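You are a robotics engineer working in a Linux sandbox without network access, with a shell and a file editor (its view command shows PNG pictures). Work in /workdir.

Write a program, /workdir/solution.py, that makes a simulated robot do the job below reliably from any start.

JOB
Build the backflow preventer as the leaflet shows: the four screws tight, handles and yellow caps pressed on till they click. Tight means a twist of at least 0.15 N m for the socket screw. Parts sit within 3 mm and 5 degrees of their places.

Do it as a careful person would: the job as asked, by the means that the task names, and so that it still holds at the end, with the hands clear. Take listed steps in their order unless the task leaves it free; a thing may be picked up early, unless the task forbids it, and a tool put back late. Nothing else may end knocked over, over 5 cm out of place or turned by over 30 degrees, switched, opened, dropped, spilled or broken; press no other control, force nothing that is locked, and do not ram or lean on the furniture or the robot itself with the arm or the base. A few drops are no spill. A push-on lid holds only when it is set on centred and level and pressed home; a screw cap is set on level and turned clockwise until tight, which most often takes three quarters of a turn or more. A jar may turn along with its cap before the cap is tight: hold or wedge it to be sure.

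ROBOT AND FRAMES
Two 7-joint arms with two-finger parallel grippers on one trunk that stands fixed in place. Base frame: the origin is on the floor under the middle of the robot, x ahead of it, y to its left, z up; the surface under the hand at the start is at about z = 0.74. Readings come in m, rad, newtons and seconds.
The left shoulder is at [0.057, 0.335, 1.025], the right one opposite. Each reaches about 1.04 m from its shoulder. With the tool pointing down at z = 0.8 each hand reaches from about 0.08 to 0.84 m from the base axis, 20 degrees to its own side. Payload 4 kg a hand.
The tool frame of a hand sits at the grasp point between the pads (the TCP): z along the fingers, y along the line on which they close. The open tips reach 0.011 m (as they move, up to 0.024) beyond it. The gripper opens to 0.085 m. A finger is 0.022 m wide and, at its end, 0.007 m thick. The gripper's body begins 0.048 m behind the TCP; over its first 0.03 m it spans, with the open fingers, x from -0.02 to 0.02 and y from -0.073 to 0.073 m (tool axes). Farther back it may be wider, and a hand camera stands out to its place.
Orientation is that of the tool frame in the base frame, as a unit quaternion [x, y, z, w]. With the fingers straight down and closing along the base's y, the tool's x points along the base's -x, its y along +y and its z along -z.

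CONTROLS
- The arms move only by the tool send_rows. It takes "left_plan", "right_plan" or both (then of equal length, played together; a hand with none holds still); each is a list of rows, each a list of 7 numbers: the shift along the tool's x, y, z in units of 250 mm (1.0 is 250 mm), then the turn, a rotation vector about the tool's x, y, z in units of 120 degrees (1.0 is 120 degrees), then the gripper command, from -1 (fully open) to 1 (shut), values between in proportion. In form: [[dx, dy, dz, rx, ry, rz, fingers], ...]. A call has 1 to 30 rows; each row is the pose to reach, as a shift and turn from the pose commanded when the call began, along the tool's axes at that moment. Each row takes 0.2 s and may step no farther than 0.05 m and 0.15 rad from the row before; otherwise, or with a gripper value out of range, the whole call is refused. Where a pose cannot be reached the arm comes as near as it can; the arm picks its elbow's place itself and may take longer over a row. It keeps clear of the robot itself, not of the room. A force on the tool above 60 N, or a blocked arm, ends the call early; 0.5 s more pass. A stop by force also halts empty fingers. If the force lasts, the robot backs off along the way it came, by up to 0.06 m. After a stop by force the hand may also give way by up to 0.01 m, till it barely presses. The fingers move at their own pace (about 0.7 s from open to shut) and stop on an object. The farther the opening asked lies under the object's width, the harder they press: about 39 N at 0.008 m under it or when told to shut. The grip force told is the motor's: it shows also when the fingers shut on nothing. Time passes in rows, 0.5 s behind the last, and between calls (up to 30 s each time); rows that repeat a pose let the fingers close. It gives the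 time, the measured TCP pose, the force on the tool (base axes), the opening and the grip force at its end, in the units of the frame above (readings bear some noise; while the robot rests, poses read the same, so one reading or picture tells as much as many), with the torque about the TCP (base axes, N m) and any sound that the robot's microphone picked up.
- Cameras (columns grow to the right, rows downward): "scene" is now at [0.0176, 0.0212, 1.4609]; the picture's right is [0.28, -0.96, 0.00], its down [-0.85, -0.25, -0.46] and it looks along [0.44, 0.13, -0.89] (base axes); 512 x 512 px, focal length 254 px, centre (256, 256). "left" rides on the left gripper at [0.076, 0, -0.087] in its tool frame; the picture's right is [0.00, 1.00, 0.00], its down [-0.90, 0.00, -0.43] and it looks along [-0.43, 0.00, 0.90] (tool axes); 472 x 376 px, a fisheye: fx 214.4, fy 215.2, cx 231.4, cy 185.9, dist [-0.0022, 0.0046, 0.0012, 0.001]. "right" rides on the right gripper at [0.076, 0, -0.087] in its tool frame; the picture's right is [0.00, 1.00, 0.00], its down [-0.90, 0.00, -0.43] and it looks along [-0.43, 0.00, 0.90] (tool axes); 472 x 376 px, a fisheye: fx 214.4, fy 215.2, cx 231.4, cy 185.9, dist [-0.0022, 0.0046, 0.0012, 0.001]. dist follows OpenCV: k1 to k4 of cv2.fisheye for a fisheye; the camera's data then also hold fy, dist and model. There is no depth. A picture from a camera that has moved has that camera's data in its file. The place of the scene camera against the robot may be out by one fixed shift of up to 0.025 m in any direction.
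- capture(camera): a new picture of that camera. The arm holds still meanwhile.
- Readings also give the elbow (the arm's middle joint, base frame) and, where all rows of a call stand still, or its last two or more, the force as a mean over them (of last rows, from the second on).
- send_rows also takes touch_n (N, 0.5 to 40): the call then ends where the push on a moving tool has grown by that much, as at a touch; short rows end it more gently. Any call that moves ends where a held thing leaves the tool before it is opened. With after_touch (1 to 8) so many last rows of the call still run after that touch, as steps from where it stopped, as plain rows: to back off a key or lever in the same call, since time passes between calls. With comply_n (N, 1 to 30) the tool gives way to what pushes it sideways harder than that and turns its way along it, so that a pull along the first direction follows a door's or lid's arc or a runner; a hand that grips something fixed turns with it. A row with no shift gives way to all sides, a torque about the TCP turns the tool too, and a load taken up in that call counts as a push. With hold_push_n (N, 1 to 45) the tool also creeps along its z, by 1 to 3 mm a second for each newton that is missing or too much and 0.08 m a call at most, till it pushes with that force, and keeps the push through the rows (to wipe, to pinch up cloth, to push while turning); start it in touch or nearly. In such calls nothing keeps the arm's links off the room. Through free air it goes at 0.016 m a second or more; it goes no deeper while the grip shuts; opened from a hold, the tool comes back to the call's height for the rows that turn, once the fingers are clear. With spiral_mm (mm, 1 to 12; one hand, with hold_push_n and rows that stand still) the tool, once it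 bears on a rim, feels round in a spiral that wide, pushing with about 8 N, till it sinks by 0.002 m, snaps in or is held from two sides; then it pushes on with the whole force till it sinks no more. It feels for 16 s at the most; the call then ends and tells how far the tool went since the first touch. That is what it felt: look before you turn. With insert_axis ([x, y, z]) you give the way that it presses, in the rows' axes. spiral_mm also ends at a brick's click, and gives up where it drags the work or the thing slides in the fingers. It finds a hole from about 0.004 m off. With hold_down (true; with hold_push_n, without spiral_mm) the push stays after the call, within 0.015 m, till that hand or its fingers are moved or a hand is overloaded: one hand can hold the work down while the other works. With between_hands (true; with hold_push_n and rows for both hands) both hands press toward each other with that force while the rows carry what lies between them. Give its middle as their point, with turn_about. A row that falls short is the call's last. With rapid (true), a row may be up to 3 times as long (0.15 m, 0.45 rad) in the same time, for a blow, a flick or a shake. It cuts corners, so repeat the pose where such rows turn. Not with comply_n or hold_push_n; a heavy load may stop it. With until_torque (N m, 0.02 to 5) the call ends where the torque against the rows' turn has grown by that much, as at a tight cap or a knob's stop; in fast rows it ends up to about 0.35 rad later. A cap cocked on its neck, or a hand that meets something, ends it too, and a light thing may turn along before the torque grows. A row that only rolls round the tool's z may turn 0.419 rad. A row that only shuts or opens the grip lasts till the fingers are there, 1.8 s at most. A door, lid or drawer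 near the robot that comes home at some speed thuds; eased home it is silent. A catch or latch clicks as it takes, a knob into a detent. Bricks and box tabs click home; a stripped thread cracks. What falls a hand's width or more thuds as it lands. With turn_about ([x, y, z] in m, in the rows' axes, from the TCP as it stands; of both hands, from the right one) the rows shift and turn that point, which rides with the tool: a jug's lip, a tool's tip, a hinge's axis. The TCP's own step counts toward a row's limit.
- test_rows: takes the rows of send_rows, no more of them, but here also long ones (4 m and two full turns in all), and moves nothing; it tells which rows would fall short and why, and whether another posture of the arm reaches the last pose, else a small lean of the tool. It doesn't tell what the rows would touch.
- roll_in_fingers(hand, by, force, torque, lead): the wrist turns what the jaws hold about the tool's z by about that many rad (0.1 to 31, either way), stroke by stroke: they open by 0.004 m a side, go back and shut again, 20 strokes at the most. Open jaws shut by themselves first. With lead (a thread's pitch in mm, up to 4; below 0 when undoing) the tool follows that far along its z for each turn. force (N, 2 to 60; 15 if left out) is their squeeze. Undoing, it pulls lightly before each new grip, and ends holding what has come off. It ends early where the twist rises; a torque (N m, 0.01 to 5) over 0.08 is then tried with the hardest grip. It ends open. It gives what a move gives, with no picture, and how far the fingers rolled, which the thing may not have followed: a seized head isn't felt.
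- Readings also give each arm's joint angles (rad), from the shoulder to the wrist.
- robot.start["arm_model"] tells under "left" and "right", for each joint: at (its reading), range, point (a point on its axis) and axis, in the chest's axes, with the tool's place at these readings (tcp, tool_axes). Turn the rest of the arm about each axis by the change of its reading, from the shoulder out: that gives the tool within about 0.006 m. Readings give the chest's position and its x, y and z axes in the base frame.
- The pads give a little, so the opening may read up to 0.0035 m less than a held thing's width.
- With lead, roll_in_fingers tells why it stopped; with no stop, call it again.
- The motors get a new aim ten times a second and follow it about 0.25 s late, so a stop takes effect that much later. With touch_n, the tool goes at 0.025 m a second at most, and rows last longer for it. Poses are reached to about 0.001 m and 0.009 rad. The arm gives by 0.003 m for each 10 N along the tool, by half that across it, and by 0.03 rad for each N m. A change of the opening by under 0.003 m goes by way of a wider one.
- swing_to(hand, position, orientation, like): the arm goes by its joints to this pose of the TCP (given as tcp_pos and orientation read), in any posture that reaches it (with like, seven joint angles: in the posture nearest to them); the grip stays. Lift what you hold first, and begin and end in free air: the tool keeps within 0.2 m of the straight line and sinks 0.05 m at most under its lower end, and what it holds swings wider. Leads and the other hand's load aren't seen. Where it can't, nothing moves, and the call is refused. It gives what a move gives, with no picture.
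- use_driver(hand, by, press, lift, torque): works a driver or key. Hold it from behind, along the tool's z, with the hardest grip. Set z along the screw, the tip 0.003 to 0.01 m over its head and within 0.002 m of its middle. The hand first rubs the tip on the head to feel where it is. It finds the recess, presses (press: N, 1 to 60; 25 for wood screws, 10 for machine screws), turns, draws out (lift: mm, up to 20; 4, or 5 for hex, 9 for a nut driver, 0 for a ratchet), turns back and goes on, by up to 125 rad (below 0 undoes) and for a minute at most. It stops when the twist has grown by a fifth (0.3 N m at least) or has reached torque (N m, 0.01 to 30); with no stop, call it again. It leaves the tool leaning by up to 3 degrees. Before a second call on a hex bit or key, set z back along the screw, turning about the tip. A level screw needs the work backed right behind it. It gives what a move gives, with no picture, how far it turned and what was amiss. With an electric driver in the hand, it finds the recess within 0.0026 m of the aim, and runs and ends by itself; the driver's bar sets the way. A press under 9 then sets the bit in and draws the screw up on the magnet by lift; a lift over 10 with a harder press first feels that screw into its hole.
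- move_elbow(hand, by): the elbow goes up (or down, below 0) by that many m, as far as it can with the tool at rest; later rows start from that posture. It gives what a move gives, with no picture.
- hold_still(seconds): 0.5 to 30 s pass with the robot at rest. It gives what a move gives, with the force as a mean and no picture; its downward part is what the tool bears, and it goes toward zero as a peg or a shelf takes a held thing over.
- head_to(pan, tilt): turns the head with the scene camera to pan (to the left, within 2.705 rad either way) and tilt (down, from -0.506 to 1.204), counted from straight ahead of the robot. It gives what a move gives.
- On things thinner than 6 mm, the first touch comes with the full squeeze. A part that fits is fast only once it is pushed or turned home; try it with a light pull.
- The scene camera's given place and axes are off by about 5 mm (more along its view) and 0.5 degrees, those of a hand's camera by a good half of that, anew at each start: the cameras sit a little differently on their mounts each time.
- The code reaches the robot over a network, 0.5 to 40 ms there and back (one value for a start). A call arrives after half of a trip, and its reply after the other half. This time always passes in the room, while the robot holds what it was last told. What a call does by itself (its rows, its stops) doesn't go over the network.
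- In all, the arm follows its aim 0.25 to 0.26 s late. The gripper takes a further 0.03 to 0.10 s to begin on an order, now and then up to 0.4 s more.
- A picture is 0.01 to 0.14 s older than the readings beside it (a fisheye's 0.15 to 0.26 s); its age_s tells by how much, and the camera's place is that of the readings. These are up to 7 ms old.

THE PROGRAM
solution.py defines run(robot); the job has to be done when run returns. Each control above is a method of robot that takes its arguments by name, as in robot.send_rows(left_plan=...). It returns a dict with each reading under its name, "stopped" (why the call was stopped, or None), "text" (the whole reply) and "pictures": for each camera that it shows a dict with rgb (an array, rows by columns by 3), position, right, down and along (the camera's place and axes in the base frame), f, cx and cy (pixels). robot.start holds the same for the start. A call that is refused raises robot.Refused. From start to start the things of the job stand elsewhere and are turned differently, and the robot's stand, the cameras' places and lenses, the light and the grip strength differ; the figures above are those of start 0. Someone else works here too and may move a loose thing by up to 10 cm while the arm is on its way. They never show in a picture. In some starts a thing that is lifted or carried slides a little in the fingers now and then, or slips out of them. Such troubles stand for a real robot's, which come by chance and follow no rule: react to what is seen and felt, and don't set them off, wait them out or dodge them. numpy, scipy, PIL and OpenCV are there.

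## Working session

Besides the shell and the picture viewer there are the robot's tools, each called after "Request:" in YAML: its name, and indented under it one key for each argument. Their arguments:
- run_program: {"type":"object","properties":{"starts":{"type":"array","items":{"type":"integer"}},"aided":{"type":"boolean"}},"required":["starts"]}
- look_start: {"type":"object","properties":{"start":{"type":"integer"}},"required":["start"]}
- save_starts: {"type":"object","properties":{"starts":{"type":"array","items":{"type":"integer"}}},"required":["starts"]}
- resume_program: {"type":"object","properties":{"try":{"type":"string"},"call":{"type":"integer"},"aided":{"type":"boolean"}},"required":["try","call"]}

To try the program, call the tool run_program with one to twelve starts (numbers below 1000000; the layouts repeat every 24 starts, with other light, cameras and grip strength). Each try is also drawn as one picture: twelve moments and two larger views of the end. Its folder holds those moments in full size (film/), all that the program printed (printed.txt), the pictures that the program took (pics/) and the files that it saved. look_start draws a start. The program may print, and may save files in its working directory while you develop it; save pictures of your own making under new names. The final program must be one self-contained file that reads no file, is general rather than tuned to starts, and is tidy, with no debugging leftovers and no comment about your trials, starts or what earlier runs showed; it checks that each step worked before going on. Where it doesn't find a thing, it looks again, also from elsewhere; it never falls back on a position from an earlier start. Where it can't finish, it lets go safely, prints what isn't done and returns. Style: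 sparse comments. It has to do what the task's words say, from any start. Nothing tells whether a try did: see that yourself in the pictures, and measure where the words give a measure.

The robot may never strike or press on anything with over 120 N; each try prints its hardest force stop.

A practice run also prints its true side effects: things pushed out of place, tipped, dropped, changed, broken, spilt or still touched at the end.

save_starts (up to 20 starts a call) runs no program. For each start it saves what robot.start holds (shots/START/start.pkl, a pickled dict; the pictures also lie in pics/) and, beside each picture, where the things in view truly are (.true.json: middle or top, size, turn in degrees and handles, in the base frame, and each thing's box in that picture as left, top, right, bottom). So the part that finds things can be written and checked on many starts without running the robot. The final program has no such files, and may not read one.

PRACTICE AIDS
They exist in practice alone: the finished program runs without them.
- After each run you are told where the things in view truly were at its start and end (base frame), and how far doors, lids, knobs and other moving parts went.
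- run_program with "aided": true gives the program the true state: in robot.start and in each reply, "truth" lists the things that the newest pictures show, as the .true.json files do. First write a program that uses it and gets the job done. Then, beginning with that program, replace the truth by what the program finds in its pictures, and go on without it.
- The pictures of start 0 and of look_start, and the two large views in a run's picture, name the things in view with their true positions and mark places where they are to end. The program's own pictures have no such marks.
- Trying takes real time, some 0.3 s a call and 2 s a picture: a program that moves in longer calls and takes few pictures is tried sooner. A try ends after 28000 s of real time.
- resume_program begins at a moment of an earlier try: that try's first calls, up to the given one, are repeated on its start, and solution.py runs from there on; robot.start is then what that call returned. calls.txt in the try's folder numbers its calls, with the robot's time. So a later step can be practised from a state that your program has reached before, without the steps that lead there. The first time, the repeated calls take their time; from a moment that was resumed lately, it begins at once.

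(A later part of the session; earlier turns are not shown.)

```bash
cd /workdir && cat src/c_vision.py src/f_planning.py
```

```text
# ---------------------------------------------------------------- pictures

class View:
    """A picture with its camera. The mount holds the camera's error: shift, then turn."""

    def __init__(self, picture, mount=np.zeros(6)):
        left, _, right = np.linalg.svd(np.array([picture[k] for k in ("right", "down", "along")]).T)
        self.given = frame(1000 * np.array(picture["position"]), left @ right)
        self.rgb = np.asarray(picture["rgb"], np.float32)
        self.focal = np.array([picture["f"], picture.get("fy", picture["f"])])
        self.centre = np.array([picture["cx"], picture["cy"]])
        self.fisheye = picture["dist"] if picture.get("model") == "fisheye" else None
        self.mount, self.blockers = mount, []
        self.free = self.inside(np.dstack(np.indices(self.rgb.shape[:2])[::-1])).astype(np.float32)

    def camera(self, mount=None):
        mount = self.mount if mount is None else mount
        return self.given @ shifted(spin(*mount[3:]), mount[:3])

    @property
    def eye(self):
        return self.camera()[:3, 3]

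    def project(self, points, mount=None):
        q = apply(inverse(self.camera(mount)), points)
        if self.fisheye is None:
            scale = 1 / np.maximum(q[..., 2], 1)
        else:
            radius = np.maximum(np.hypot(q[..., 0], q[..., 1]), 1e-9)
            angle = np.arctan2(radius, q[..., 2])
            scale = angle * np.polyval([*self.fisheye[::-1], 1], angle ** 2) / radius
        return q[..., :2] * scale[..., None] * self.focal + self.centre

    def inside(self, pixels):
        height, width = self.rgb.shape[:2]
        within = (np.abs(pixels - (width / 2, height / 2)) < (width / 2 - 4, height / 2 - 4)).all(-1)
        return within & ((self.fisheye is None) | (np.linalg.norm(pixels - self.centre, axis=-1) < 225))

    def shows(self, point):
        return bool(self.sample(self.project(point[None]), self.free)[0] > 0.5)

    @cached_property
    def white(self):
        """The colour of the table: the median of the greyish pixels."""
        pixels = self.rgb[::3, ::3][self.free[::3, ::3] > 0]
        return np.median(pixels[np.ptp(pixels, axis=1) <= 0.35 * pixels.max(1)], 0)

    @cached_property
    def field(self):
        field = edge_field(self.rgb)
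        return np.dstack([field.real, field.imag]).astype(np.float32)

    def without(self, things):
        """The same picture without what these shapes cover at their poses."""
        covered = np.zeros(self.free.shape, np.uint8)
        for shape, pose in things:
            for prism in shape.prisms:
                levels = np.linspace(prism[5], prism[6], 2 + int((prism[6] - prism[5]) / 2))
                for polygon in self.project(apply(pose, rim(*prism[:5], 0, 3)[0] + levels[:, None, None] * UP)):
                    cv2.fillPoly(covered, [polygon.round().astype(np.int32)], 1)
        view = copy(self)
        view.free, view.blockers = self.free * (1 - cv2.dilate(covered, np.ones((3, 3)))), self.blockers + things
        return view

    def sample(self, pixels, image=None):
        pixels = pixels.astype(np.float32)
        if pixels.ndim == 2:
            return self.sample(pixels[None], image)[0]
        return cv2.remap(self.rgb if image is None else image, pixels[..., 0], pixels[..., 1], cv2.INTER_CUBIC)

    def flatten(self, grid):
        """The picture on the points of grid, and where it shows them."""
        pixels = self.project(grid)
        return self.sample(pixels), self.sample(pixels, self.free) > 0.9

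    def outline(self, shape, pose, others=()):
        """The edges of the placed shape that this picture can show, in the shape's own frame."""
        eye = self.eye
        points, tangents = shape.outline(apply(inverse(pose), eye))
        world = apply(pose, points)
        seen = self.inside(self.project(world))
        for other, place in [*self.blockers, *others]:
            back = inverse(place)
            seen[seen] = ~other.hides(apply(back, world[seen]), apply(back, eye))
        return points[seen], tangents[seen]

    def trace(self, pose, points, tangents):
        pixels = self.project(apply(pose, points))
        along = self.project(apply(pose, points + 0.1 * tangents)) - pixels
        return pixels, along / np.maximum(np.linalg.norm(along, axis=-1, keepdims=True), 1e-9)

    def agreement(self, pixels, along):
        """From -1 to 1: whether the picture has an edge at these pixels that runs this way."""
        field = self.sample(pixels, self.field)
        return field[..., 0] * (along[..., 1] ** 2 - along[..., 0] ** 2) - 2 * field[..., 1] * along.prod(-1)

    def edges(self, pose, points, tangents, reach):
        """For each point: the edge found across it within reach px, its normal and a weight."""
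        pixels, along = self.trace(pose, points, tangents)
        normal = along[:, ::-1] * (1, -1)
        way = np.arange(-reach - 1.5, reach + 1.51, 0.25)
        across = pixels[:, None] + way[:, None] * normal[:, None]
        profile = sum(self.sample(across + side * along[:, None]) for side in (-0.8, 0, 0.8)) / 3
        slope = 4 * np.linalg.norm(ndimage.gaussian_filter1d(profile, 2.0, axis=1, order=1), axis=2)
        peak = np.zeros(slope.shape, bool)
        peak[:, 6:-6] = (slope[:, 6:-6] >= slope[:, 5:-7]) & (slope[:, 6:-6] > slope[:, 7:-5])
        best = np.argmax(peak * np.sqrt(slope) * np.exp(-0.5 * (way / reach) ** 2), 1).clip(1, len(way) - 2)
        before, top, after = (slope[np.arange(len(best)), best + k] for k in (-1, 0, 1))
        offset = way[best] + 0.25 * np.clip(0.5 * (before - after) / np.minimum(before - 2 * top + after, -1e-6), -1, 1)
        weight = peak.any(1) * (top > 5) * np.minimum(top / 25, 1)
        return pixels + offset[:, None] * normal, normal, weight


def plane(pose, half_x, half_y, step):
    """A grid of points in the xy plane of pose; rows run along y."""
    x, y = np.meshgrid(np.arange(-half_x, half_x + 0.01, step), np.arange(-half_y, half_y + 0.01, step))
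    return apply(pose, np.dstack([x, y, 0 * x]))


def edge_field(image, blur=0.8):
    """Edge direction as a doubled angle, of length up to one whatever the contrast."""
    image = np.log(np.maximum(image, 0) + 25)
    slope = (ndimage.gaussian_filter(image, (blur, blur, 0), (0, 1, 0))
             + 1j * ndimage.gaussian_filter(image, (blur, blur, 0), (1, 0, 0)))
    return (slope ** 2).sum(2) / ((np.abs(slope) ** 2).sum(2) + (0.05 / blur) ** 2)


def stencil(points, values, step):
    half = int(np.abs(points[:, :2]).max() / step) + 2
    kernel = np.zeros((2 * half + 1, 2 * half + 1), complex)
    column, row = np.round(points[:, :2] / step).astype(int).T + half
    np.add.at(kernel, (row, column), values / len(points))
    return kernel


def edge_match(field, points, tangents, step):
    """How well level edges, centred on each cell in turn, agree with a flattened edge field."""
    kernel = stencil(points, -(tangents[:, 0] + 1j * tangents[:, 1]) ** 2, step)
    return sum(cv2.filter2D(part(field).astype(np.float32), -1, part(kernel).astype(np.float32),
                            borderType=cv2.BORDER_CONSTANT) for part in (np.real, np.imag))


def fit(views, shape, place, spread, reaches, others=(), mount=None):
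    """Finds the numbers for which the shape at place(numbers) lies on the edges in the views.

    spread says how far from zero each may be; with mount, the last six correct the camera."""
    scale = np.diag(np.array(spread, float))[:, np.flatnonzero(spread)]
    scaled = np.zeros(scale.shape[1])
    for reach in reaches:
        pose = place(scale @ scaled)
        found = []
        for view in views:
            points, tangents = view.outline(shape, pose, others)
            if len(points):
                found.append((view, points, *view.edges(pose, points, tangents, reach)))

        def errors(trial):
            moved = place(scale @ trial)
            camera = None if mount is None else (scale @ trial)[-6:]
            return np.concatenate([weight * ((view.project(apply(moved, points), camera) - edge) * normal).sum(1)
                                   for view, points, edge, normal, weight in found] + [0.3 * trial])

        scaled = least_squares(errors, scaled, loss="cauchy", f_scale=max(0.3, reach / 5), max_nfev=8).x
        if mount is not None:
            mount[:] = (scale @ scaled)[-6:]
    return scale @ scaled


# ---------------------------------------------------------------- planning

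LOOK_BACK = 50.0


class Surroundings:
    """What to keep clear of near a place: the table, known things, clutter, and the unseen room above clutter."""

    def __init__(self, table, clouds, centre):
        clouds = [cloud[np.linalg.norm(cloud[:, :2] - centre[:2], axis=1) < 220] for cloud in clouds]
        self.table, self.cloud = table, np.vstack(clouds).T.astype(np.float32, order="C")
        self.group = np.repeat(range(len(clouds)), [len(cloud) for cloud in clouds])

    def clearances(self, shape, pose, limit=7.0):
        back = inverse(pose).astype(np.float32)
        local = back[:3, :3] @ self.cloud + back[:3, 3:]
        near = np.flatnonzero(shape.may_be_near(local, limit))
        gaps = shape.signed_distance(local[:, near].T)
        return [gaps[self.group[near] == group].min(initial=limit) for group in range(3)]

    def cost(self, shape, poses):
        worst = 0
        for pose in poses:
            known, clutter, unseen = self.clearances(shape, pose)
            if known < 0.5 or shape.lowest(pose) < self.table + 0.6:
                return math.inf
            worst = max(worst, (7 - known) ** 2 / 8 + 2 / known - 2 / 7 + min((7 - clutter) ** 2 / 12, 15)
                        + min((7 - unseen) / 4, 3))
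        return worst


@dataclass
class Option:
    cost: float = math.inf
    arm: Arm = None
    grasp: np.ndarray = None
    width: float = 0.0
    margin: float = 0.0
    leave: np.ndarray = None
    release: np.ndarray = None


def cheapest(options):
    return min(options, key=lambda option: option.cost, default=Option())


def posture_cost(arm, poses):
    reach = min(map(arm.spare_reach, poses))
    turn = min(map(arm.spare_turn, poses)) if reach > 0 else 0
    if turn < 0.55:
        return math.inf
    twist = abs(wrapped(heading(poses[0]) - arm.azimuth(poses[0][:3, 3]) - PI))
    return 4 * max(1.1 - turn, 0) + max(20 - reach, 0) / 10 + 0.3 * twist + 5 * max(lean(poses[0]) - 0.75, 0)


def best_of_each(arms, kind, pose, grips, way_from, rate):
    """For each arm and grip, the best option over all turns of the hand about the part at pose."""
    best = defaultdict(Option)
    turns = [pose @ at(yaw=yaw) for yaw in (np.arange(24) * PI / 12 if kind.round else (PI / 2, -PI / 2))]
    for grip, turn in product(grips, turns):
        grasp = turn @ grip.pose
        if grasp[2, 2] > -0.35 or abs(grasp[2, 1]) > (0.15 if kind.round else 0.5):
            continue
        way = way_from(grasp)
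        costs = {arm: posture_cost(arm, way[:2]) for arm in arms}
        if any(cost < best[arm, grip].cost for arm, cost in costs.items()):
            option = rate(way, grip.width)
            for arm, cost in costs.items():
                best[arm, grip] = cheapest([best[arm, grip], replace(option, cost=option.cost + cost, arm=arm)])
    return best


def way_out(grasp):
    """A grasp, the pose from which the hand looks at it, and others that it passes on leaving."""
    back = [grasp @ at(z=-step) for step in (0, LOOK_BACK, 12, 28)]
    return back + [shifted(back[1], height * UP) for height in (30, 60)]


def hidden(part, eye, built):
    """The share of a part's top that the built things cover."""
    spots = apply(part.pose, part.kind.spots)
    return np.any([shape.hides(apply(inverse(pose), spots), apply(inverse(pose), eye)) for shape, pose in built],
                  0).mean()


def grasps(arms, part, built, surroundings, grips, margins=(14,)):
    large = [(shape, pose) for shape, pose in built if shape in (BODY, COVER)]

    def leaving(way):
        return min(0.3 * surroundings.cost(part.kind.shape, [pose @ inverse(way[0]) @ part.pose for pose in way[1:]]), 20)

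    def rate(way, width):
        cost, margin = min((surroundings.cost(hand_shape(width + m), way) + (14 - m) / 3, m) for m in margins)
        if cost == math.inf:
            return Option()
        unseen, carrying = 8 * hidden(part, apply(way[1], CAMERA), large), leaving(way)
        if carrying > 1:
            upward = [shifted(way[0], height * UP) for height in (0, 60, 12, 28, 90)]
            if leaving(upward) < carrying - 0.5:
                way, carrying = upward, leaving(upward)
        cost = max(cost, surroundings.cost(hand_shape(width), way if cost or carrying else way[:1]))
        return Option(cost + unseen + carrying, None, way[0], width, margin, way[1])

    return best_of_each(arms, part.kind, part.pose, grips, way_out, rate)


def way_down(kind, release):
    return [shifted(release, lift * UP) for lift in (0, kind.hover + 8, 70)]


def releases(arms, kind, place, surroundings, grips):
    return best_of_each(arms, kind, place, grips, lambda pose: way_down(kind, pose),
                        lambda way, width: Option(surroundings.cost(hand_shape(width + 7), way), grasp=way[0]))


def combine(picks, puts, current, care=1.0):
    return cheapest(replace(pick, release=puts[arm, grip].grasp,
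                            cost=pick.cost + puts[arm, grip].cost + care * grip.cost + (arm is not current))
                    for (arm, grip), pick in picks.items())


def best_view(arms, part, turn, built, surroundings, current):
    """A pose from which the hand's camera sees the part closely, turned so far from the easiest way."""
    options = []
    for arm, tilt, back in product(arms, (0, -0.3, 0.3, -0.6), (55, 90, 140)):
        pose = tool(part.top, arm.azimuth(part.top) + PI + turn, tilt) @ at(z=-back)
        cost = posture_cost(arm, [pose]) + back / 25 + 3 * abs(tilt) + 8 * (arm is not current)
        if cost < cheapest(options).cost:
            cost += surroundings.cost(hand_shape(OPEN), [shifted(pose, lift * UP) for lift in (-10, 0, 40)])
            options.append(Option(cost + 5 * hidden(part, apply(pose, CAMERA), built), arm, pose))
    return cheapest(options)


def best_drag(arms, part, surroundings):
    """How to draw a part out of a corner with a fingertip's lower edge on its top, far enough back not to tip it."""
    shape, radius = part.kind.shape, part.kind.shape.prisms[0, 2]
    bore = max([r for _, _, r, z in shape.holes if z and r > 5], default=-1)
    ways = []
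    for angle in np.arange(24) * PI / 12:
        shift = 33 * np.array([math.cos(angle), math.sin(angle), 0])
        if all(surroundings.clearances(shape, shifted(part.pose, s * shift))[0] > 0.5 for s in (0.2, 0.4, 0.7)):
            ways.append(((30 - min(surroundings.clearances(shape, shifted(part.pose, shift), 30))) / 6, shift))
    costs, shifts = zip(*sorted(ways, key=lambda way: way[0])[:8]) if ways else ((), np.zeros((0, 3)))
    offsets, trials = np.linspace(-0.7, 0.7, 5) * radius, []
    for side, yaw, x, y in product((0, -1, 1), np.arange(24) * PI / 12, offsets, offsets):
        edge = apply(at(yaw=yaw), [(x, y + along, 0) for along in np.linspace(-1, 1, 15) * (3 if side else 6.5)])
        edge = edge[(bore + 1 < np.linalg.norm(edge, axis=1)) & (np.linalg.norm(edge, axis=1) < radius - 1)]
        if len(edge) >= 5:
            behind = -edge @ np.transpose(shifts) / 33
            footing = (behind + np.sqrt(radius ** 2 + behind ** 2 - (edge ** 2).sum(1)[:, None])).max(0)
            risks = costs + 2 * np.maximum(0.75 * (part.top[2] - surroundings.table) - footing, 0)
            trials += [(risks[k] + 3 * tilt + abs(side), tilt, side, at(*part.top, yaw) @ at(x, y), shifts[k])
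                       for k in np.argsort(risks)[:2] for tilt in (0.5, 0.8, 0.97, 1.12)]
    best = Option()
    for risk, tilt, side, spot, shift in sorted(trials, key=lambda trial: trial[0]):
        if risk > best.cost:
            break
        gap = 64 * abs(side)
        press = spot @ tool((0, side * (gap / 2 + 3.5), 0), 0, -tilt) @ at(11, 0, -fingertip(gap))
        way = [shifted(press, s * shift) for s in (0, 0.3, 0.6, 1)]
        cost = risk + surroundings.cost(hand_shape(gap), way + way_out(press)[1:])
        if cost < best.cost:
            best = cheapest([best] + [Option(cost + posture_cost(arm, way + way_out(press)[1:2]), arm, press, gap,
                                             release=way[-1]) for arm in arms])
    return best
```

Request:
run_program:
  starts: [0,1,2,3,4,5,6,7,8,9,10,11]
  aided: true

```text
start 0: the program ran to its end; ended at 928 s after 381 calls; force stops 0; side effects: bf seat1 on the floor; picture: runs/027_start0/film.png
truly, at the start (base frame, m): check seat middle [0.21, -0.011, 0.75], turned -173.0 degrees; check poppet middle [0.279, -0.063, 0.756], turned -110.0 degrees; check seat middle [0.447, 0.202, 0.75], turned -72.0 degrees; check poppet middle [0.249, -0.111, 0.756], turned 81.0 degrees; cover gasket middle [0.354, 0.308, 0.759], turned -86.0 degrees; domed cover middle [0.26, 0.381, 0.756], turned 101.0 degrees; socket screw middle [0.413, 0.276, 0.756], turned 174.0 degrees; socket screw middle [0.477, -0.086, 0.756], turned 16.0 degrees; socket screw middle [0.32, -0.137, 0.756], turned -89.0 degrees; socket screw middle [0.302, -0.181, 0.756], turned -85.0 degrees; wing handle middle [0.444, 0.059, 0.749], turned -75.0 degrees; wing handle middle [0.276, 0.064, 0.749], turned 59.0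 degrees; test cap middle [0.434, 0.127, 0.748], turned -11.0 degrees; test cap middle [0.324, 0.179, 0.748], turned 58.0 degrees; test cap middle [0.335, 0.129, 0.748], turned 53.0 degrees; tee hex key middle [0.498, 0.356, 0.808], turned -2.0 degrees
truly, at the end (base frame, m): check seat middle [0.495, 0.119, 0.8], turned -145.0 degrees; check poppet middle [0.234, -0.068, 0.752], turned -68.0 degrees; check poppet middle [0.494, 0.12, 0.814], turned 85.0 degrees; cover gasket middle [0.354, 0.308, 0.759], turned -86.0 degrees; domed cover middle [0.26, 0.381, 0.756], turned 101.0 degrees; socket screw middle [0.413, 0.276, 0.756], turned 174.0 degrees; socket screw middle [0.477, -0.086, 0.756], turned 16.0 degrees; socket screw middle [0.302, -0.181, 0.756], turned -85.0 degrees; wing handle middle [0.444, 0.059, 0.749], turned -75.0 degrees; wing handle middle [0.276, 0.064, 0.749], turned 59.0 degrees; test cap middle [0.434, 0.127, 0.748], turned -11.0 degrees; test cap middle [0.232, 0.199, 0.748], turned 47.0 degrees; test cap middle [0.335, 0.129, 0.748], turned 53.0 degrees; tee hex key middle [0.498, 0.356, 0.808], turned -2.0 degrees; blue plug middle [0.412, -0.436, 0.747], turned -90.0 degrees; green plug middle [0.412, -0.392, 0.747], turned -90.0 degrees
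GAVE UP seat* no hand can take a seat to its place

start 1: the program ran to its end; ended at 877 s after 357 calls; force stops 0; side effects: none; picture: runs/027_start1/film.png
truly, at the start (base frame, m): check seat middle [0.407, 0.187, 0.75], turned 128.0 degrees; check poppet middle [0.428, 0.126, 0.756], turned 15.0 degrees; check seat middle [0.303, -0.075, 0.75], turned -61.0 degrees; check poppet middle [0.341, 0.207, 0.756], turned -20.0 degrees; cover gasket middle [0.432, 0.298, 0.759], turned -103.0 degrees; domed cover middle [0.307, 0.333, 0.756], turned -58.0 degrees; socket screw middle [0.38, -0.102, 0.756], turned -109.0 degrees; socket screw middle [0.312, 0.036, 0.756], turned -33.0 degrees; socket screw middle [0.38, 0.134, 0.756], turned 35.0 degrees; wing handle middle [0.314, -0.15, 0.749], turned -9.0 degrees; wing handle middle [0.409, 0.022, 0.749], turned 21.0 degrees; test cap middle [0.304, 0.135, 0.748], turned 57.0 degrees; test cap middle [0.362, -0.03, 0.748], turned -84.0 degrees; test cap middle [0.496, 0.134, 0.748], turned -154.0 degrees; tee hex key middle [0.539, 0.314, 0.808], turned 4.0 degrees; screw block middle [0.43, -0.095, 0.753], turned -90.0 degrees
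truly, at the end (base frame, m): check seat middle [0.545, 0.111, 0.807], turned 13.0 degrees; check poppet middle [0.375, 0.092, 0.752], turned -98.0 degrees; check seat middle [0.303, -0.075, 0.75], turned -61.0 degrees; check poppet middle [0.341, 0.207, 0.756], turned -20.0 degrees; cover gasket middle [0.432, 0.298, 0.759], turned -103.0 degrees; domed cover middle [0.307, 0.333, 0.756], turned -58.0 degrees; socket screw middle [0.38, -0.102, 0.756], turned -109.0 degrees; socket screw middle [0.596, 0.102, 0.756], turned -89.0 degrees; socket screw middle [0.312, 0.036, 0.756], turned -33.0 degrees; socket screw middle [0.38, 0.134, 0.756], turned 35.0 degrees; wing handle middle [0.314, -0.15, 0.749], turned -9.0 degrees; wing handle middle [0.409, 0.022, 0.749], turned 21.0 degrees; test cap middle [0.304, 0.135, 0.748], turned 57.0 degrees; test cap middle [0.362, -0.03, 0.748], turned -84.0 degrees; test cap middle [0.496, 0.134, 0.748], turned -154.0 degrees; blue plug middle [0.462, -0.486, 0.747], turned -90.0 degrees
GAVE UP seat* no hand can take a seat to its place
GAVE UP poppet* no hand can take a poppet to its place
GAVE UP seat* no hand can take a seat to its place

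start 2: the program ran to its end; ended at 699 s after 258 calls; force stops 0; side effects: none; picture: runs/027_start2/film.png
truly, at the start (base frame, m): check seat middle [0.544, -0.141, 0.75], turned 0.0 degrees; check poppet middle [0.647, 0.094, 0.756], turned -47.0 degrees; check seat middle [0.7, -0.245, 0.75], turned -115.0 degrees; check poppet middle [0.682, -0.058, 0.756], turned 82.0 degrees; cover gasket middle [0.63, 0.224, 0.759], turned -101.0 degrees; domed cover middle [0.513, 0.191, 0.756], turned -106.0 degrees; socket screw middle [0.709, 0.116, 0.756], turned -25.0 degrees; socket screw middle [0.558, -0.056, 0.756], turned -142.0 degrees; wing handle middle [0.576, 0.013, 0.749], turned 4.0 degrees; wing handle middle [0.57, -0.239, 0.749], turned -133.0 degrees; test cap middle [0.499, -0.285, 0.748], turned -8.0 degrees; test cap middle [0.498, -0.201, 0.748], turned -79.0 degrees; test cap middle [0.706, 0.012, 0.748], turned 85.0 degrees; yellow drip tube middle [0.563, -0.334, 0.744]; red drip tube middle [0.563, -0.426, 0.744]; screw block middle [0.63, -0.195, 0.753], turned -90.0 degrees
truly, at the end (base frame, m): check seat middle [0.544, -0.141, 0.75], turned 0.0 degrees; check poppet middle [0.648, 0.094, 0.756], turned -47.0 degrees; check seat middle [0.7, -0.245, 0.75], turned -115.0 degrees; check poppet middle [0.682, -0.058, 0.756], turned 82.0 degrees; cover gasket middle [0.63, 0.224, 0.759], turned -101.0 degrees; domed cover middle [0.513, 0.191, 0.756], turned -106.0 degrees; socket screw middle [0.709, 0.116, 0.756], turned -25.0 degrees; socket screw middle [0.694, -0.127, 0.756], turned 87.0 degrees; socket screw middle [0.788, -0.067, 0.756], turned -116.0 degrees; socket screw middle [0.558, -0.056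, 0.756], turned -142.0 degrees; wing handle middle [0.64, 0.069, 0.749], turned -42.0 degrees; wing handle middle [0.57, -0.239, 0.749], turned -133.0 degrees; test cap middle [0.499, -0.285, 0.748], turned -8.0 degrees; test cap middle [0.498, -0.201, 0.748], turned -79.0 degrees; test cap middle [0.683, 0.034, 0.748], turned 85.0 degrees; green drip tube middle [0.563, -0.518, 0.744]
GAVE UP cap! no hand can take a cap to its place
GAVE UP handle* no hand can take a handle to its place

start 3: the program ran to its end; ended at 625 s after 283 calls; force stops 0; side effects: none; picture: runs/027_start3/film.png
truly, at the start (base frame, m): check seat middle [0.39, 0.177, 0.75], turned 179.0 degrees; check poppet middle [0.339, -0.148, 0.756], turned -7.0 degrees; check seat middle [0.458, 0.013, 0.75], turned -120.0 degrees; check poppet middle [0.46, 0.183, 0.756], turned 125.0 degrees; cover gasket middle [0.475, 0.292, 0.759], turned -89.0 degrees; domed cover middle [0.366, 0.298, 0.756], turned 122.0 degrees; socket screw middle [0.354, 0.108, 0.756], turned 29.0 degrees; socket screw middle [0.403, -0.02, 0.756], turned -110.0 degrees; socket screw middle [0.4, 0.033, 0.756], turned -69.0 degrees; socket screw middle [0.422, -0.175, 0.756], turned -83.0 degrees; wing handle middle [0.646, 0.145, 0.749], turned 91.0 degrees; wing handle middle [0.455, 0.086, 0.749], turned 70.0 degrees; test cap middle [0.516, 0.072, 0.748], turned -93.0 degrees; test cap middle [0.538, -0.114, 0.748], turned -131.0 degrees; test cap middle [0.336, 0.013, 0.748], turned -13.0 degrees; screw block middle [0.48, -0.095, 0.753], turned -90.0 degrees
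truly, at the end (base frame, m): check seat middle [0.595, 0.069, 0.8], turned 149.0 degrees; check poppet middle [0.339, -0.148, 0.756], turned -7.0 degrees; check seat middle [0.595, 0.111, 0.8], turned -1.0 degrees; check poppet middle [0.381, 0.172, 0.756], turned 122.0 degrees; cover gasket middle [0.475, 0.292, 0.759], turned -89.0 degrees; domed cover middle [0.366, 0.298, 0.756], turned 122.0 degrees; socket screw middle [0.354, 0.108, 0.756], turned 29.0 degrees; socket screw middle [0.403, -0.02, 0.756], turned -110.0 degrees; socket screw middle [0.4, 0.033, 0.756], turned -69.0 degrees; socket screw middle [0.422, -0.175, 0.756], turned -83.0 degrees; wing handle middle [0.646, 0.145, 0.749], turned 91.0 degrees; wing handle middle [0.455, 0.086, 0.749], turned 70.0 degrees; test cap middle [0.516, 0.072, 0.748], turned -93.0 degrees; test cap middle [0.538, -0.114, 0.748], turned -131.0 degrees; test cap middle [0.336, 0.013, 0.748], turned -13.0 degrees; blue plug middle [0.512, -0.486, 0.747], turned -90.0 degrees
GAVE UP poppet* no hand can take a poppet to its place

start 4: the program ran to its end; ended at 638 s after 254 calls; force stops 0; side effects: none; picture: runs/027_start4/film.png
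truly, at the start (base frame, m): check seat middle [0.342, -0.029, 0.75], turned -24.0 degrees; check poppet middle [0.508, 0.199, 0.756], turned 39.0 degrees; check seat middle [0.6, 0.126, 0.75], turned 166.0 degrees; check poppet middle [0.447, 0.117, 0.756], turned 11.0 degrees; cover gasket middle [0.45, 0.315, 0.759], turned -123.0 degrees; domed cover middle [0.327, 0.296, 0.756], turned -78.0 degrees; socket screw middle [0.325, 0.109, 0.756], turned 121.0 degrees; socket screw middle [0.352, 0.05, 0.756], turned 137.0 degrees; socket screw middle [0.492, 0.147, 0.756], turned -120.0 degrees; socket screw middle [0.29, -0.12, 0.756], turned 20.0 degrees; wing handle middle [0.282, 0.033, 0.749], turned 115.0 degrees; wing handle middle [0.388, 0.108, 0.749], turned 40.0 degrees; test cap middle [0.399, -0.193, 0.748], turned 173.0 degrees; test cap middle [0.488, -0.019, 0.748], turned -92.0 degrees; test cap middle [0.329, 0.157, 0.748], turned 87.0 degrees; tee hex key middle [0.598, 0.36, 0.808], turned -5.0 degrees
truly, at the end (base frame, m): check seat middle [0.342, -0.029, 0.75], turned -24.0 degrees; check poppet middle [0.508, 0.199, 0.756], turned 39.0 degrees; check seat middle [0.6, 0.126, 0.75], turned 166.0 degrees; check poppet middle [0.447, 0.117, 0.756], turned 11.0 degrees; cover gasket middle [0.45, 0.315, 0.759], turned -123.0 degrees; domed cover middle [0.327, 0.296, 0.756], turned -78.0 degrees; socket screw middle [0.325, 0.109, 0.756], turned 121.0 degrees; socket screw middle [0.352, 0.05, 0.756], turned 137.0 degrees; socket screw middle [0.492, 0.147, 0.756], turned -120.0 degrees; wing handle middle [0.282, 0.033, 0.749], turned 115.0 degrees; wing handle middle [0.471, -0.011, 0.749], turned -86.0 degrees; test cap middle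 [0.399, -0.193, 0.748], turned 173.0 degrees; test cap middle [0.495, 0.09, 0.805], turned -107.0 degrees; test cap middle [0.409, 0.041, 0.748], turned 75.0 degrees; blue plug middle [0.462, -0.486, 0.747], turned -90.0 degrees; green plug middle [0.461, -0.442, 0.747], turned -90.0 degrees
GAVE UP handle* something is in the hand's way

start 5: the program ran to its end; ended at 870 s after 346 calls; force stops 0; side effects: none; picture: runs/027_start5/film.png
truly, at the start (base frame, m): check seat middle [0.557, 0.019, 0.75], turned -122.0 degrees; check poppet middle [0.378, -0.202, 0.756], turned -107.0 degrees; check seat middle [0.411, -0.273, 0.75], turned 1.0 degrees; check poppet middle [0.535, -0.262, 0.756], turned 81.0 degrees; cover gasket middle [0.47, 0.14, 0.759], turned -90.0 degrees; domed cover middle [0.348, 0.163, 0.756], turned -58.0 degrees; socket screw middle [0.47, -0.078, 0.756], turned 100.0 degrees; socket screw middle [0.363, -0.256, 0.756], turned -44.0 degrees; socket screw middle [0.608, -0.274, 0.756], turned 48.0 degrees; socket screw middle [0.434, -0.041, 0.756], turned 52.0 degrees; wing handle middle [0.414, -0.098, 0.749], turned -1.0 degrees; wing handle middle [0.539, -0.096, 0.749], turned -152.0 degrees; test cap middle [0.502, 0.008, 0.748], turned 32.0 degrees; test cap middle [0.316, -0.238, 0.748], turned -15.0 degrees; tee hex key middle [0.563, 0.165, 0.808], turned 8.0 degrees; key block middle [0.563, 0.165, 0.761], turned 8.0 degrees
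truly, at the end (base frame, m): check seat middle [0.557, 0.019, 0.75], turned -122.0 degrees; check poppet middle [0.378, -0.202, 0.756], turned -107.0 degrees; check seat middle [0.411, -0.273, 0.75], turned 1.0 degrees; check poppet middle [0.535, -0.262, 0.756], turned 81.0 degrees; cover gasket middle [0.47, 0.14, 0.759], turned -90.0 degrees; domed cover middle [0.348, 0.163, 0.756], turned -58.0 degrees; socket screw middle [0.47, -0.078, 0.756], turned 100.0 degrees; socket screw middle [0.363, -0.256, 0.756], turned -44.0 degrees; socket screw middle [0.608, -0.274, 0.756], turned 48.0 degrees; socket screw middle [0.434, -0.041, 0.756], turned 52.0 degrees; wing handle middle [0.595, -0.19, 0.807], turned 89.0 degrees; wing handle middle [0.539, -0.096, 0.749], turned -152.0 degrees; test cap middle [0.632, -0.116, 0.748], turned 111.0 degrees; test cap middle [0.576, 0.074, 0.748], turned -63.0 degrees; test cap middle [0.316, -0.238, 0.748], turned -15.0 degrees; green drip tube middle [0.413, -0.568, 0.744]
GAVE UP cap* no hand can take a cap to its place
GAVE UP cap* no hand can take a cap to its place

start 6: the program ran to its end; ended at 768 s after 312 calls; force stops 0; side effects: none; picture: runs/027_start6/film.png
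truly, at the start (base frame, m): check seat middle [0.433, 0.282, 0.75], turned -66.0 degrees; check poppet middle [0.252, -0.025, 0.756], turned -99.0 degrees; check seat middle [0.24, 0.068, 0.75], turned 149.0 degrees; check poppet middle [0.263, -0.079, 0.756], turned 126.0 degrees; cover gasket middle [0.36, 0.295, 0.759], turned -89.0 degrees; domed cover middle [0.277, 0.281, 0.756], turned -85.0 degrees; socket screw middle [0.328, -0.235, 0.756], turned 2.0 degrees; socket screw middle [0.427, 0.065, 0.756], turned -142.0 degrees; socket screw middle [0.318, 0.072, 0.756], turned 98.0 degrees; socket screw middle [0.317, -0.148, 0.756], turned -126.0 degrees; wing handle middle [0.403, 0.136, 0.749], turned -174.0 degrees; wing handle middle [0.437, 0.0, 0.749], turned 90.0 degrees; test cap middle [0.47, -0.188, 0.748], turned 160.0 degrees; test cap middle [0.374, 0.031, 0.748], turned -122.0 degrees; test cap middle [0.298, 0.019, 0.748], turned -176.0 degrees; backflow leaflet middle [0.649, 0.044, 0.873], turned -92.0 degrees
truly, at the end (base frame, m): check seat middle [0.433, 0.282, 0.75], turned -66.0 degrees; check poppet middle [0.252, -0.025, 0.756], turned -99.0 degrees; check seat middle [0.24, 0.068, 0.75], turned 149.0 degrees; check poppet middle [0.263, -0.079, 0.756], turned 126.0 degrees; cover gasket middle [0.483, 0.084, 0.801], turned -101.0 degrees; domed cover middle [0.494, 0.091, 0.819], turned -90.0 degrees; socket screw middle [0.328, -0.235, 0.756], turned 2.0 degrees; socket screw middle [0.427, 0.065, 0.756], turned -142.0 degrees; socket screw middle [0.513, 0.032, 0.816], turned 30.0 degrees; wing handle middle [0.403, 0.136, 0.749], turned -174.0 degrees; wing handle middle [0.437, 0.0, 0.749], turned 90.0 degrees; test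 cap middle [0.47, -0.188, 0.748], turned 160.0 degrees; test cap middle [0.374, 0.031, 0.748], turned -122.0 degrees; test cap middle [0.298, 0.019, 0.748], turned -176.0 degrees; blue plug middle [0.412, -0.486, 0.747], turned -90.0 degrees; green plug middle [0.412, -0.442, 0.747], turned -90.0 degrees
GAVE UP gasket* no hand can take a gasket to its place

start 7: the program ran to its end; ended at 945 s after 380 calls; force stops 0; side effects: none; picture: runs/027_start7/film.png
truly, at the start (base frame, m): check seat middle [0.392, 0.001, 0.75], turned -31.0 degrees; check poppet middle [0.392, 0.064, 0.756], turned -88.0 degrees; check seat middle [0.49, 0.081, 0.75], turned -53.0 degrees; check poppet middle [0.323, 0.006, 0.756], turned -64.0 degrees; cover gasket middle [0.458, 0.268, 0.759], turned -90.0 degrees; domed cover middle [0.362, 0.344, 0.756], turned -74.0 degrees; socket screw middle [0.527, 0.186, 0.756], turned 68.0 degrees; socket screw middle [0.495, 0.161, 0.756], turned 83.0 degrees; socket screw middle [0.549, 0.077, 0.756], turned -45.0 degrees; socket screw middle [0.615, -0.098, 0.756], turned -129.0 degrees; wing handle middle [0.322, 0.073, 0.749], turned -76.0 degrees; wing handle middle [0.422, -0.08, 0.749], turned 101.0 degrees; test cap middle [0.324, -0.07, 0.748], turned -58.0 degrees; test cap middle [0.535, 0.262, 0.748], turned 69.0 degrees; test cap middle [0.33, -0.199, 0.748], turned -88.0 degrees; yellow plug middle [0.511, -0.208, 0.747], turned -90.0 degrees
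truly, at the end (base frame, m): check seat middle [0.392, 0.001, 0.75], turned -31.0 degrees; check poppet middle [0.392, 0.064, 0.756], turned -88.0 degrees; check seat middle [0.49, 0.081, 0.75], turned -53.0 degrees; check poppet middle [0.323, 0.006, 0.756], turned -64.0 degrees; cover gasket middle [0.596, 0.141, 0.801], turned -90.0 degrees; domed cover middle [0.595, 0.14, 0.819], turned -90.0 degrees; socket screw middle [0.525, 0.183, 0.756], turned 32.0 degrees; socket screw middle [0.515, 0.151, 0.745], turned 41.0 degrees; socket screw middle [0.549, 0.077, 0.756], turned -45.0 degrees; socket screw middle [0.615, -0.098, 0.756], turned -129.0 degrees; wing handle middle [0.322, 0.073, 0.749], turned -76.0 degrees; wing handle middle [0.422, -0.08, 0.749], turned 101.0 degrees; test cap middle [0.324, -0.07, 0.748], turned -58.0 degrees; test cap middle [0.535, 0.262, 0.748], turned 69.0 degrees; test cap middle [0.33, -0.199, 0.748], turned -88.0 degrees; tee hex key middle [0.561, 0.412, 0.808], turned -3.0 degrees
GAVE UP screw* no hand can take a screw to its place
GAVE UP screw* no hand can take a screw to its place

start 8: the program ran to its end; ended at 1300 s after 453 calls; force stops 0; side effects: none; picture: runs/027_start8/film.png
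truly, at the start (base frame, m): check seat middle [0.406, 0.021, 0.75], turned -15.0 degrees; check poppet middle [0.311, -0.101, 0.756], turned 120.0 degrees; check seat middle [0.313, -0.024, 0.75], turned -109.0 degrees; check poppet middle [0.491, -0.044, 0.756], turned -147.0 degrees; cover gasket middle [0.411, 0.241, 0.759], turned -86.0 degrees; domed cover middle [0.308, 0.207, 0.756], turned -108.0 degrees; socket screw middle [0.497, 0.128, 0.756], turned 108.0 degrees; socket screw middle [0.413, 0.139, 0.756], turned 45.0 degrees; socket screw middle [0.36, 0.067, 0.756], turned 56.0 degrees; socket screw middle [0.484, -0.098, 0.756], turned 132.0 degrees; wing handle middle [0.478, 0.184, 0.749], turned -98.0 degrees; wing handle middle [0.537, -0.228, 0.749], turned 112.0 degrees; test cap middle [0.46, 0.045, 0.748], turned 80.0 degrees; test cap middle [0.341, -0.185, 0.748], turned 31.0 degrees; test cap middle [0.5, 0.018, 0.748], turned -58.0 degrees; screw block middle [0.43, -0.145, 0.753], turned -90.0 degrees
truly, at the end (base frame, m): check seat middle [0.406, 0.021, 0.75], turned -15.0 degrees; check poppet middle [0.311, -0.101, 0.756], turned 120.0 degrees; check seat middle [0.313, -0.024, 0.75], turned -109.0 degrees; check poppet middle [0.491, -0.044, 0.756], turned -147.0 degrees; cover gasket middle [0.372, 0.219, 0.758], turned -89.0 degrees; domed cover middle [0.307, 0.202, 0.756], turned -110.0 degrees; socket screw middle [0.497, 0.128, 0.756], turned 108.0 degrees; socket screw middle [0.413, 0.139, 0.756], turned 45.0 degrees; socket screw middle [0.36, 0.067, 0.756], turned 56.0 degrees; socket screw middle [0.484, -0.098, 0.756], turned 132.0 degrees; wing handle middle [0.478, 0.184, 0.749], turned -98.0 degrees;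 wing handle middle [0.537, -0.228, 0.749], turned 112.0 degrees; test cap middle [0.46, 0.045, 0.748], turned 80.0 degrees; test cap middle [0.5, 0.018, 0.748], turned -58.0 degrees; blue plug middle [0.462, -0.536, 0.747], turned -90.0 degrees; green plug middle [0.461, -0.492, 0.747], turned -90.0 degrees
GAVE UP gasket* a gasket could not be fitted

start 9: the program ran to its end; ended at 744 s after 271 calls; force stops 0; side effects: none; picture: runs/027_start9/film.png
truly, at the start (base frame, m): check seat middle [0.562, 0.032, 0.75], turned 158.0 degrees; check poppet middle [0.427, -0.074, 0.756], turned 167.0 degrees; check seat middle [0.363, -0.195, 0.75], turned -128.0 degrees; check poppet middle [0.643, -0.015, 0.756], turned 46.0 degrees; cover gasket middle [0.471, 0.141, 0.759], turned -91.0 degrees; domed cover middle [0.375, 0.156, 0.756], turned -100.0 degrees; socket screw middle [0.481, -0.06, 0.756], turned 149.0 degrees; socket screw middle [0.404, 0.004, 0.756], turned 151.0 degrees; socket screw middle [0.486, 0.044, 0.756], turned -95.0 degrees; socket screw middle [0.438, 0.045, 0.756], turned -75.0 degrees; wing handle middle [0.354, -0.292, 0.749], turned -178.0 degrees; wing handle middle [0.425, -0.285, 0.749], turned 84.0 degrees; test cap middle [0.374, -0.05, 0.748], turned -159.0 degrees; test cap middle [0.559, -0.075, 0.748], turned 64.0 degrees; test cap middle [0.46, 0.002, 0.748], turned -64.0 degrees; tee hex key middle [0.589, 0.174, 0.808], turned -17.0 degrees
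truly, at the end (base frame, m): check seat middle [0.562, 0.032, 0.75], turned 158.0 degrees; check poppet middle [0.427, -0.074, 0.756], turned 167.0 degrees; check seat middle [0.363, -0.195, 0.75], turned -128.0 degrees; check poppet middle [0.643, -0.015, 0.756], turned 46.0 degrees; cover gasket middle [0.471, 0.141, 0.759], turned -91.0 degrees; domed cover middle [0.375, 0.156, 0.756], turned -100.0 degrees; socket screw middle [0.481, -0.06, 0.756], turned 149.0 degrees; socket screw middle [0.404, 0.004, 0.756], turned 151.0 degrees; socket screw middle [0.486, 0.044, 0.756], turned -95.0 degrees; socket screw middle [0.438, 0.045, 0.756], turned -75.0 degrees; wing handle middle [0.595, -0.19, 0.807], turned -90.0 degrees; wing handle middle [0.425, -0.285, 0.749], turned 84.0 degrees; test cap middle [0.374, -0.05, 0.748], turned -159.0 degrees; test cap middle [0.558, -0.107, 0.748], turned 66.0 degrees; test cap middle [0.46, 0.002, 0.748], turned -64.0 degrees; green drip tube middle [0.413, -0.568, 0.744]
GAVE UP cap! no hand can take a cap to its place

start 10: the program ran to its end; ended at 711 s after 302 calls; force stops 0; side effects: none; picture: runs/027_start10/film.png
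truly, at the start (base frame, m): check seat middle [0.509, -0.18, 0.75], turned -149.0 degrees; check poppet middle [0.4, -0.001, 0.756], turned -160.0 degrees; check seat middle [0.312, -0.039, 0.75], turned -72.0 degrees; check poppet middle [0.281, -0.151, 0.756], turned 146.0 degrees; cover gasket middle [0.365, 0.172, 0.759], turned -84.0 degrees; domed cover middle [0.255, 0.242, 0.756], turned -90.0 degrees; socket screw middle [0.249, 0.006, 0.756], turned -56.0 degrees; socket screw middle [0.266, -0.036, 0.756], turned 32.0 degrees; socket screw middle [0.315, -0.108, 0.756], turned -60.0 degrees; socket screw middle [0.56, -0.231, 0.756], turned 177.0 degrees; wing handle middle [0.465, 0.128, 0.749], turned -73.0 degrees; wing handle middle [0.452, -0.058, 0.749], turned 176.0 degrees; test cap middle [0.327, 0.014, 0.748], turned -119.0 degrees; test cap middle [0.234, 0.112, 0.748], turned -94.0 degrees; test cap middle [0.271, 0.061, 0.748], turned -112.0 degrees; tee hex key middle [0.484, 0.261, 0.808], turned 20.0 degrees
truly, at the end (base frame, m): check seat middle [0.509, -0.18, 0.75], turned -149.0 degrees; check poppet middle [0.4, -0.001, 0.756], turned -160.0 degrees; check seat middle [0.312, -0.039, 0.75], turned -72.0 degrees; check poppet middle [0.281, -0.151, 0.756], turned 146.0 degrees; cover gasket middle [0.494, 0.041, 0.801], turned -90.0 degrees; domed cover middle [0.496, 0.041, 0.819], turned -90.0 degrees; socket screw middle [0.249, 0.005, 0.756], turned -49.0 degrees; socket screw middle [0.266, -0.036, 0.756], turned 32.0 degrees; wing handle middle [0.465, 0.128, 0.749], turned -73.0 degrees; wing handle middle [0.452, -0.058, 0.749], turned 176.0 degrees; test cap middle [0.327, 0.014, 0.748], turned -119.0 degrees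; test cap middle [0.234, 0.112, 0.748], turned -94.0 degrees; test cap middle [0.271, 0.061, 0.748], turned -112.0 degrees; blue plug middle [0.412, -0.536, 0.747], turned -90.0 degrees; green plug middle [0.412, -0.492, 0.747], turned -90.0 degrees; green plug middle [0.412, -0.444, 0.747], turned -90.0 degrees
GAVE UP screw* no hand can take a screw to its place
GAVE UP screw* no hand can take a screw to its place

start 11: the program ran to its end; ended at 707 s after 294 calls; force stops 0; side effects: none; picture: runs/027_start11/film.png
truly, at the start (base frame, m): check seat middle [0.447, 0.153, 0.75], turned 171.0 degrees; check poppet middle [0.65, 0.245, 0.756], turned -117.0 degrees; check seat middle [0.446, -0.06, 0.75], turned -87.0 degrees; check poppet middle [0.606, 0.065, 0.756], turned 36.0 degrees; cover gasket middle [0.575, 0.369, 0.759], turned -93.0 degrees; domed cover middle [0.467, 0.335, 0.756], turned -107.0 degrees; socket screw middle [0.643, 0.197, 0.756], turned -17.0 degrees; socket screw middle [0.556, 0.065, 0.756], turned 95.0 degrees; socket screw middle [0.627, -0.033, 0.756], turned -163.0 degrees; socket screw middle [0.686, -0.12, 0.756], turned 109.0 degrees; wing handle middle [0.523, 0.145, 0.749], turned -95.0 degrees; wing handle middle [0.504, -0.183, 0.749], turned 173.0 degrees; test cap middle [0.453, 0.033, 0.748], turned -136.0 degrees; test cap middle [0.453, 0.1, 0.748], turned 64.0 degrees; test cap middle [0.519, 0.073, 0.748], turned 169.0 degrees; yellow drip tube middle [0.512, -0.184, 0.744]
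truly, at the end (base frame, m): check seat middle [0.447, 0.153, 0.75], turned 171.0 degrees; check poppet middle [0.65, 0.245, 0.756], turned -117.0 degrees; check seat middle [0.446, -0.06, 0.75], turned -87.0 degrees; check poppet middle [0.606, 0.065, 0.756], turned 36.0 degrees; cover gasket middle [0.695, 0.14, 0.801], turned 90.0 degrees; domed cover middle [0.695, 0.139, 0.819], turned 90.0 degrees; socket screw middle [0.643, 0.197, 0.756], turned -17.0 degrees; socket screw middle [0.623, 0.123, 0.756], turned 152.0 degrees; socket screw middle [0.627, -0.033, 0.756], turned -163.0 degrees; socket screw middle [0.686, -0.12, 0.756], turned 109.0 degrees; wing handle middle [0.523, 0.145, 0.749], turned -95.0 degrees; wing handle middle [0.504, -0.183, 0.749], turned 173.0 degrees; test cap middle [0.453, 0.033, 0.748], turned -136.0 degrees; test cap middle [0.453, 0.1, 0.748], turned 64.0 degrees; test cap middle [0.519, 0.073, 0.748], turned 169.0 degrees; green drip tube middle [0.513, -0.368, 0.744]
GAVE UP screw* no hand can take a screw to its place
GAVE UP screw* no hand can take a screw to its place
```

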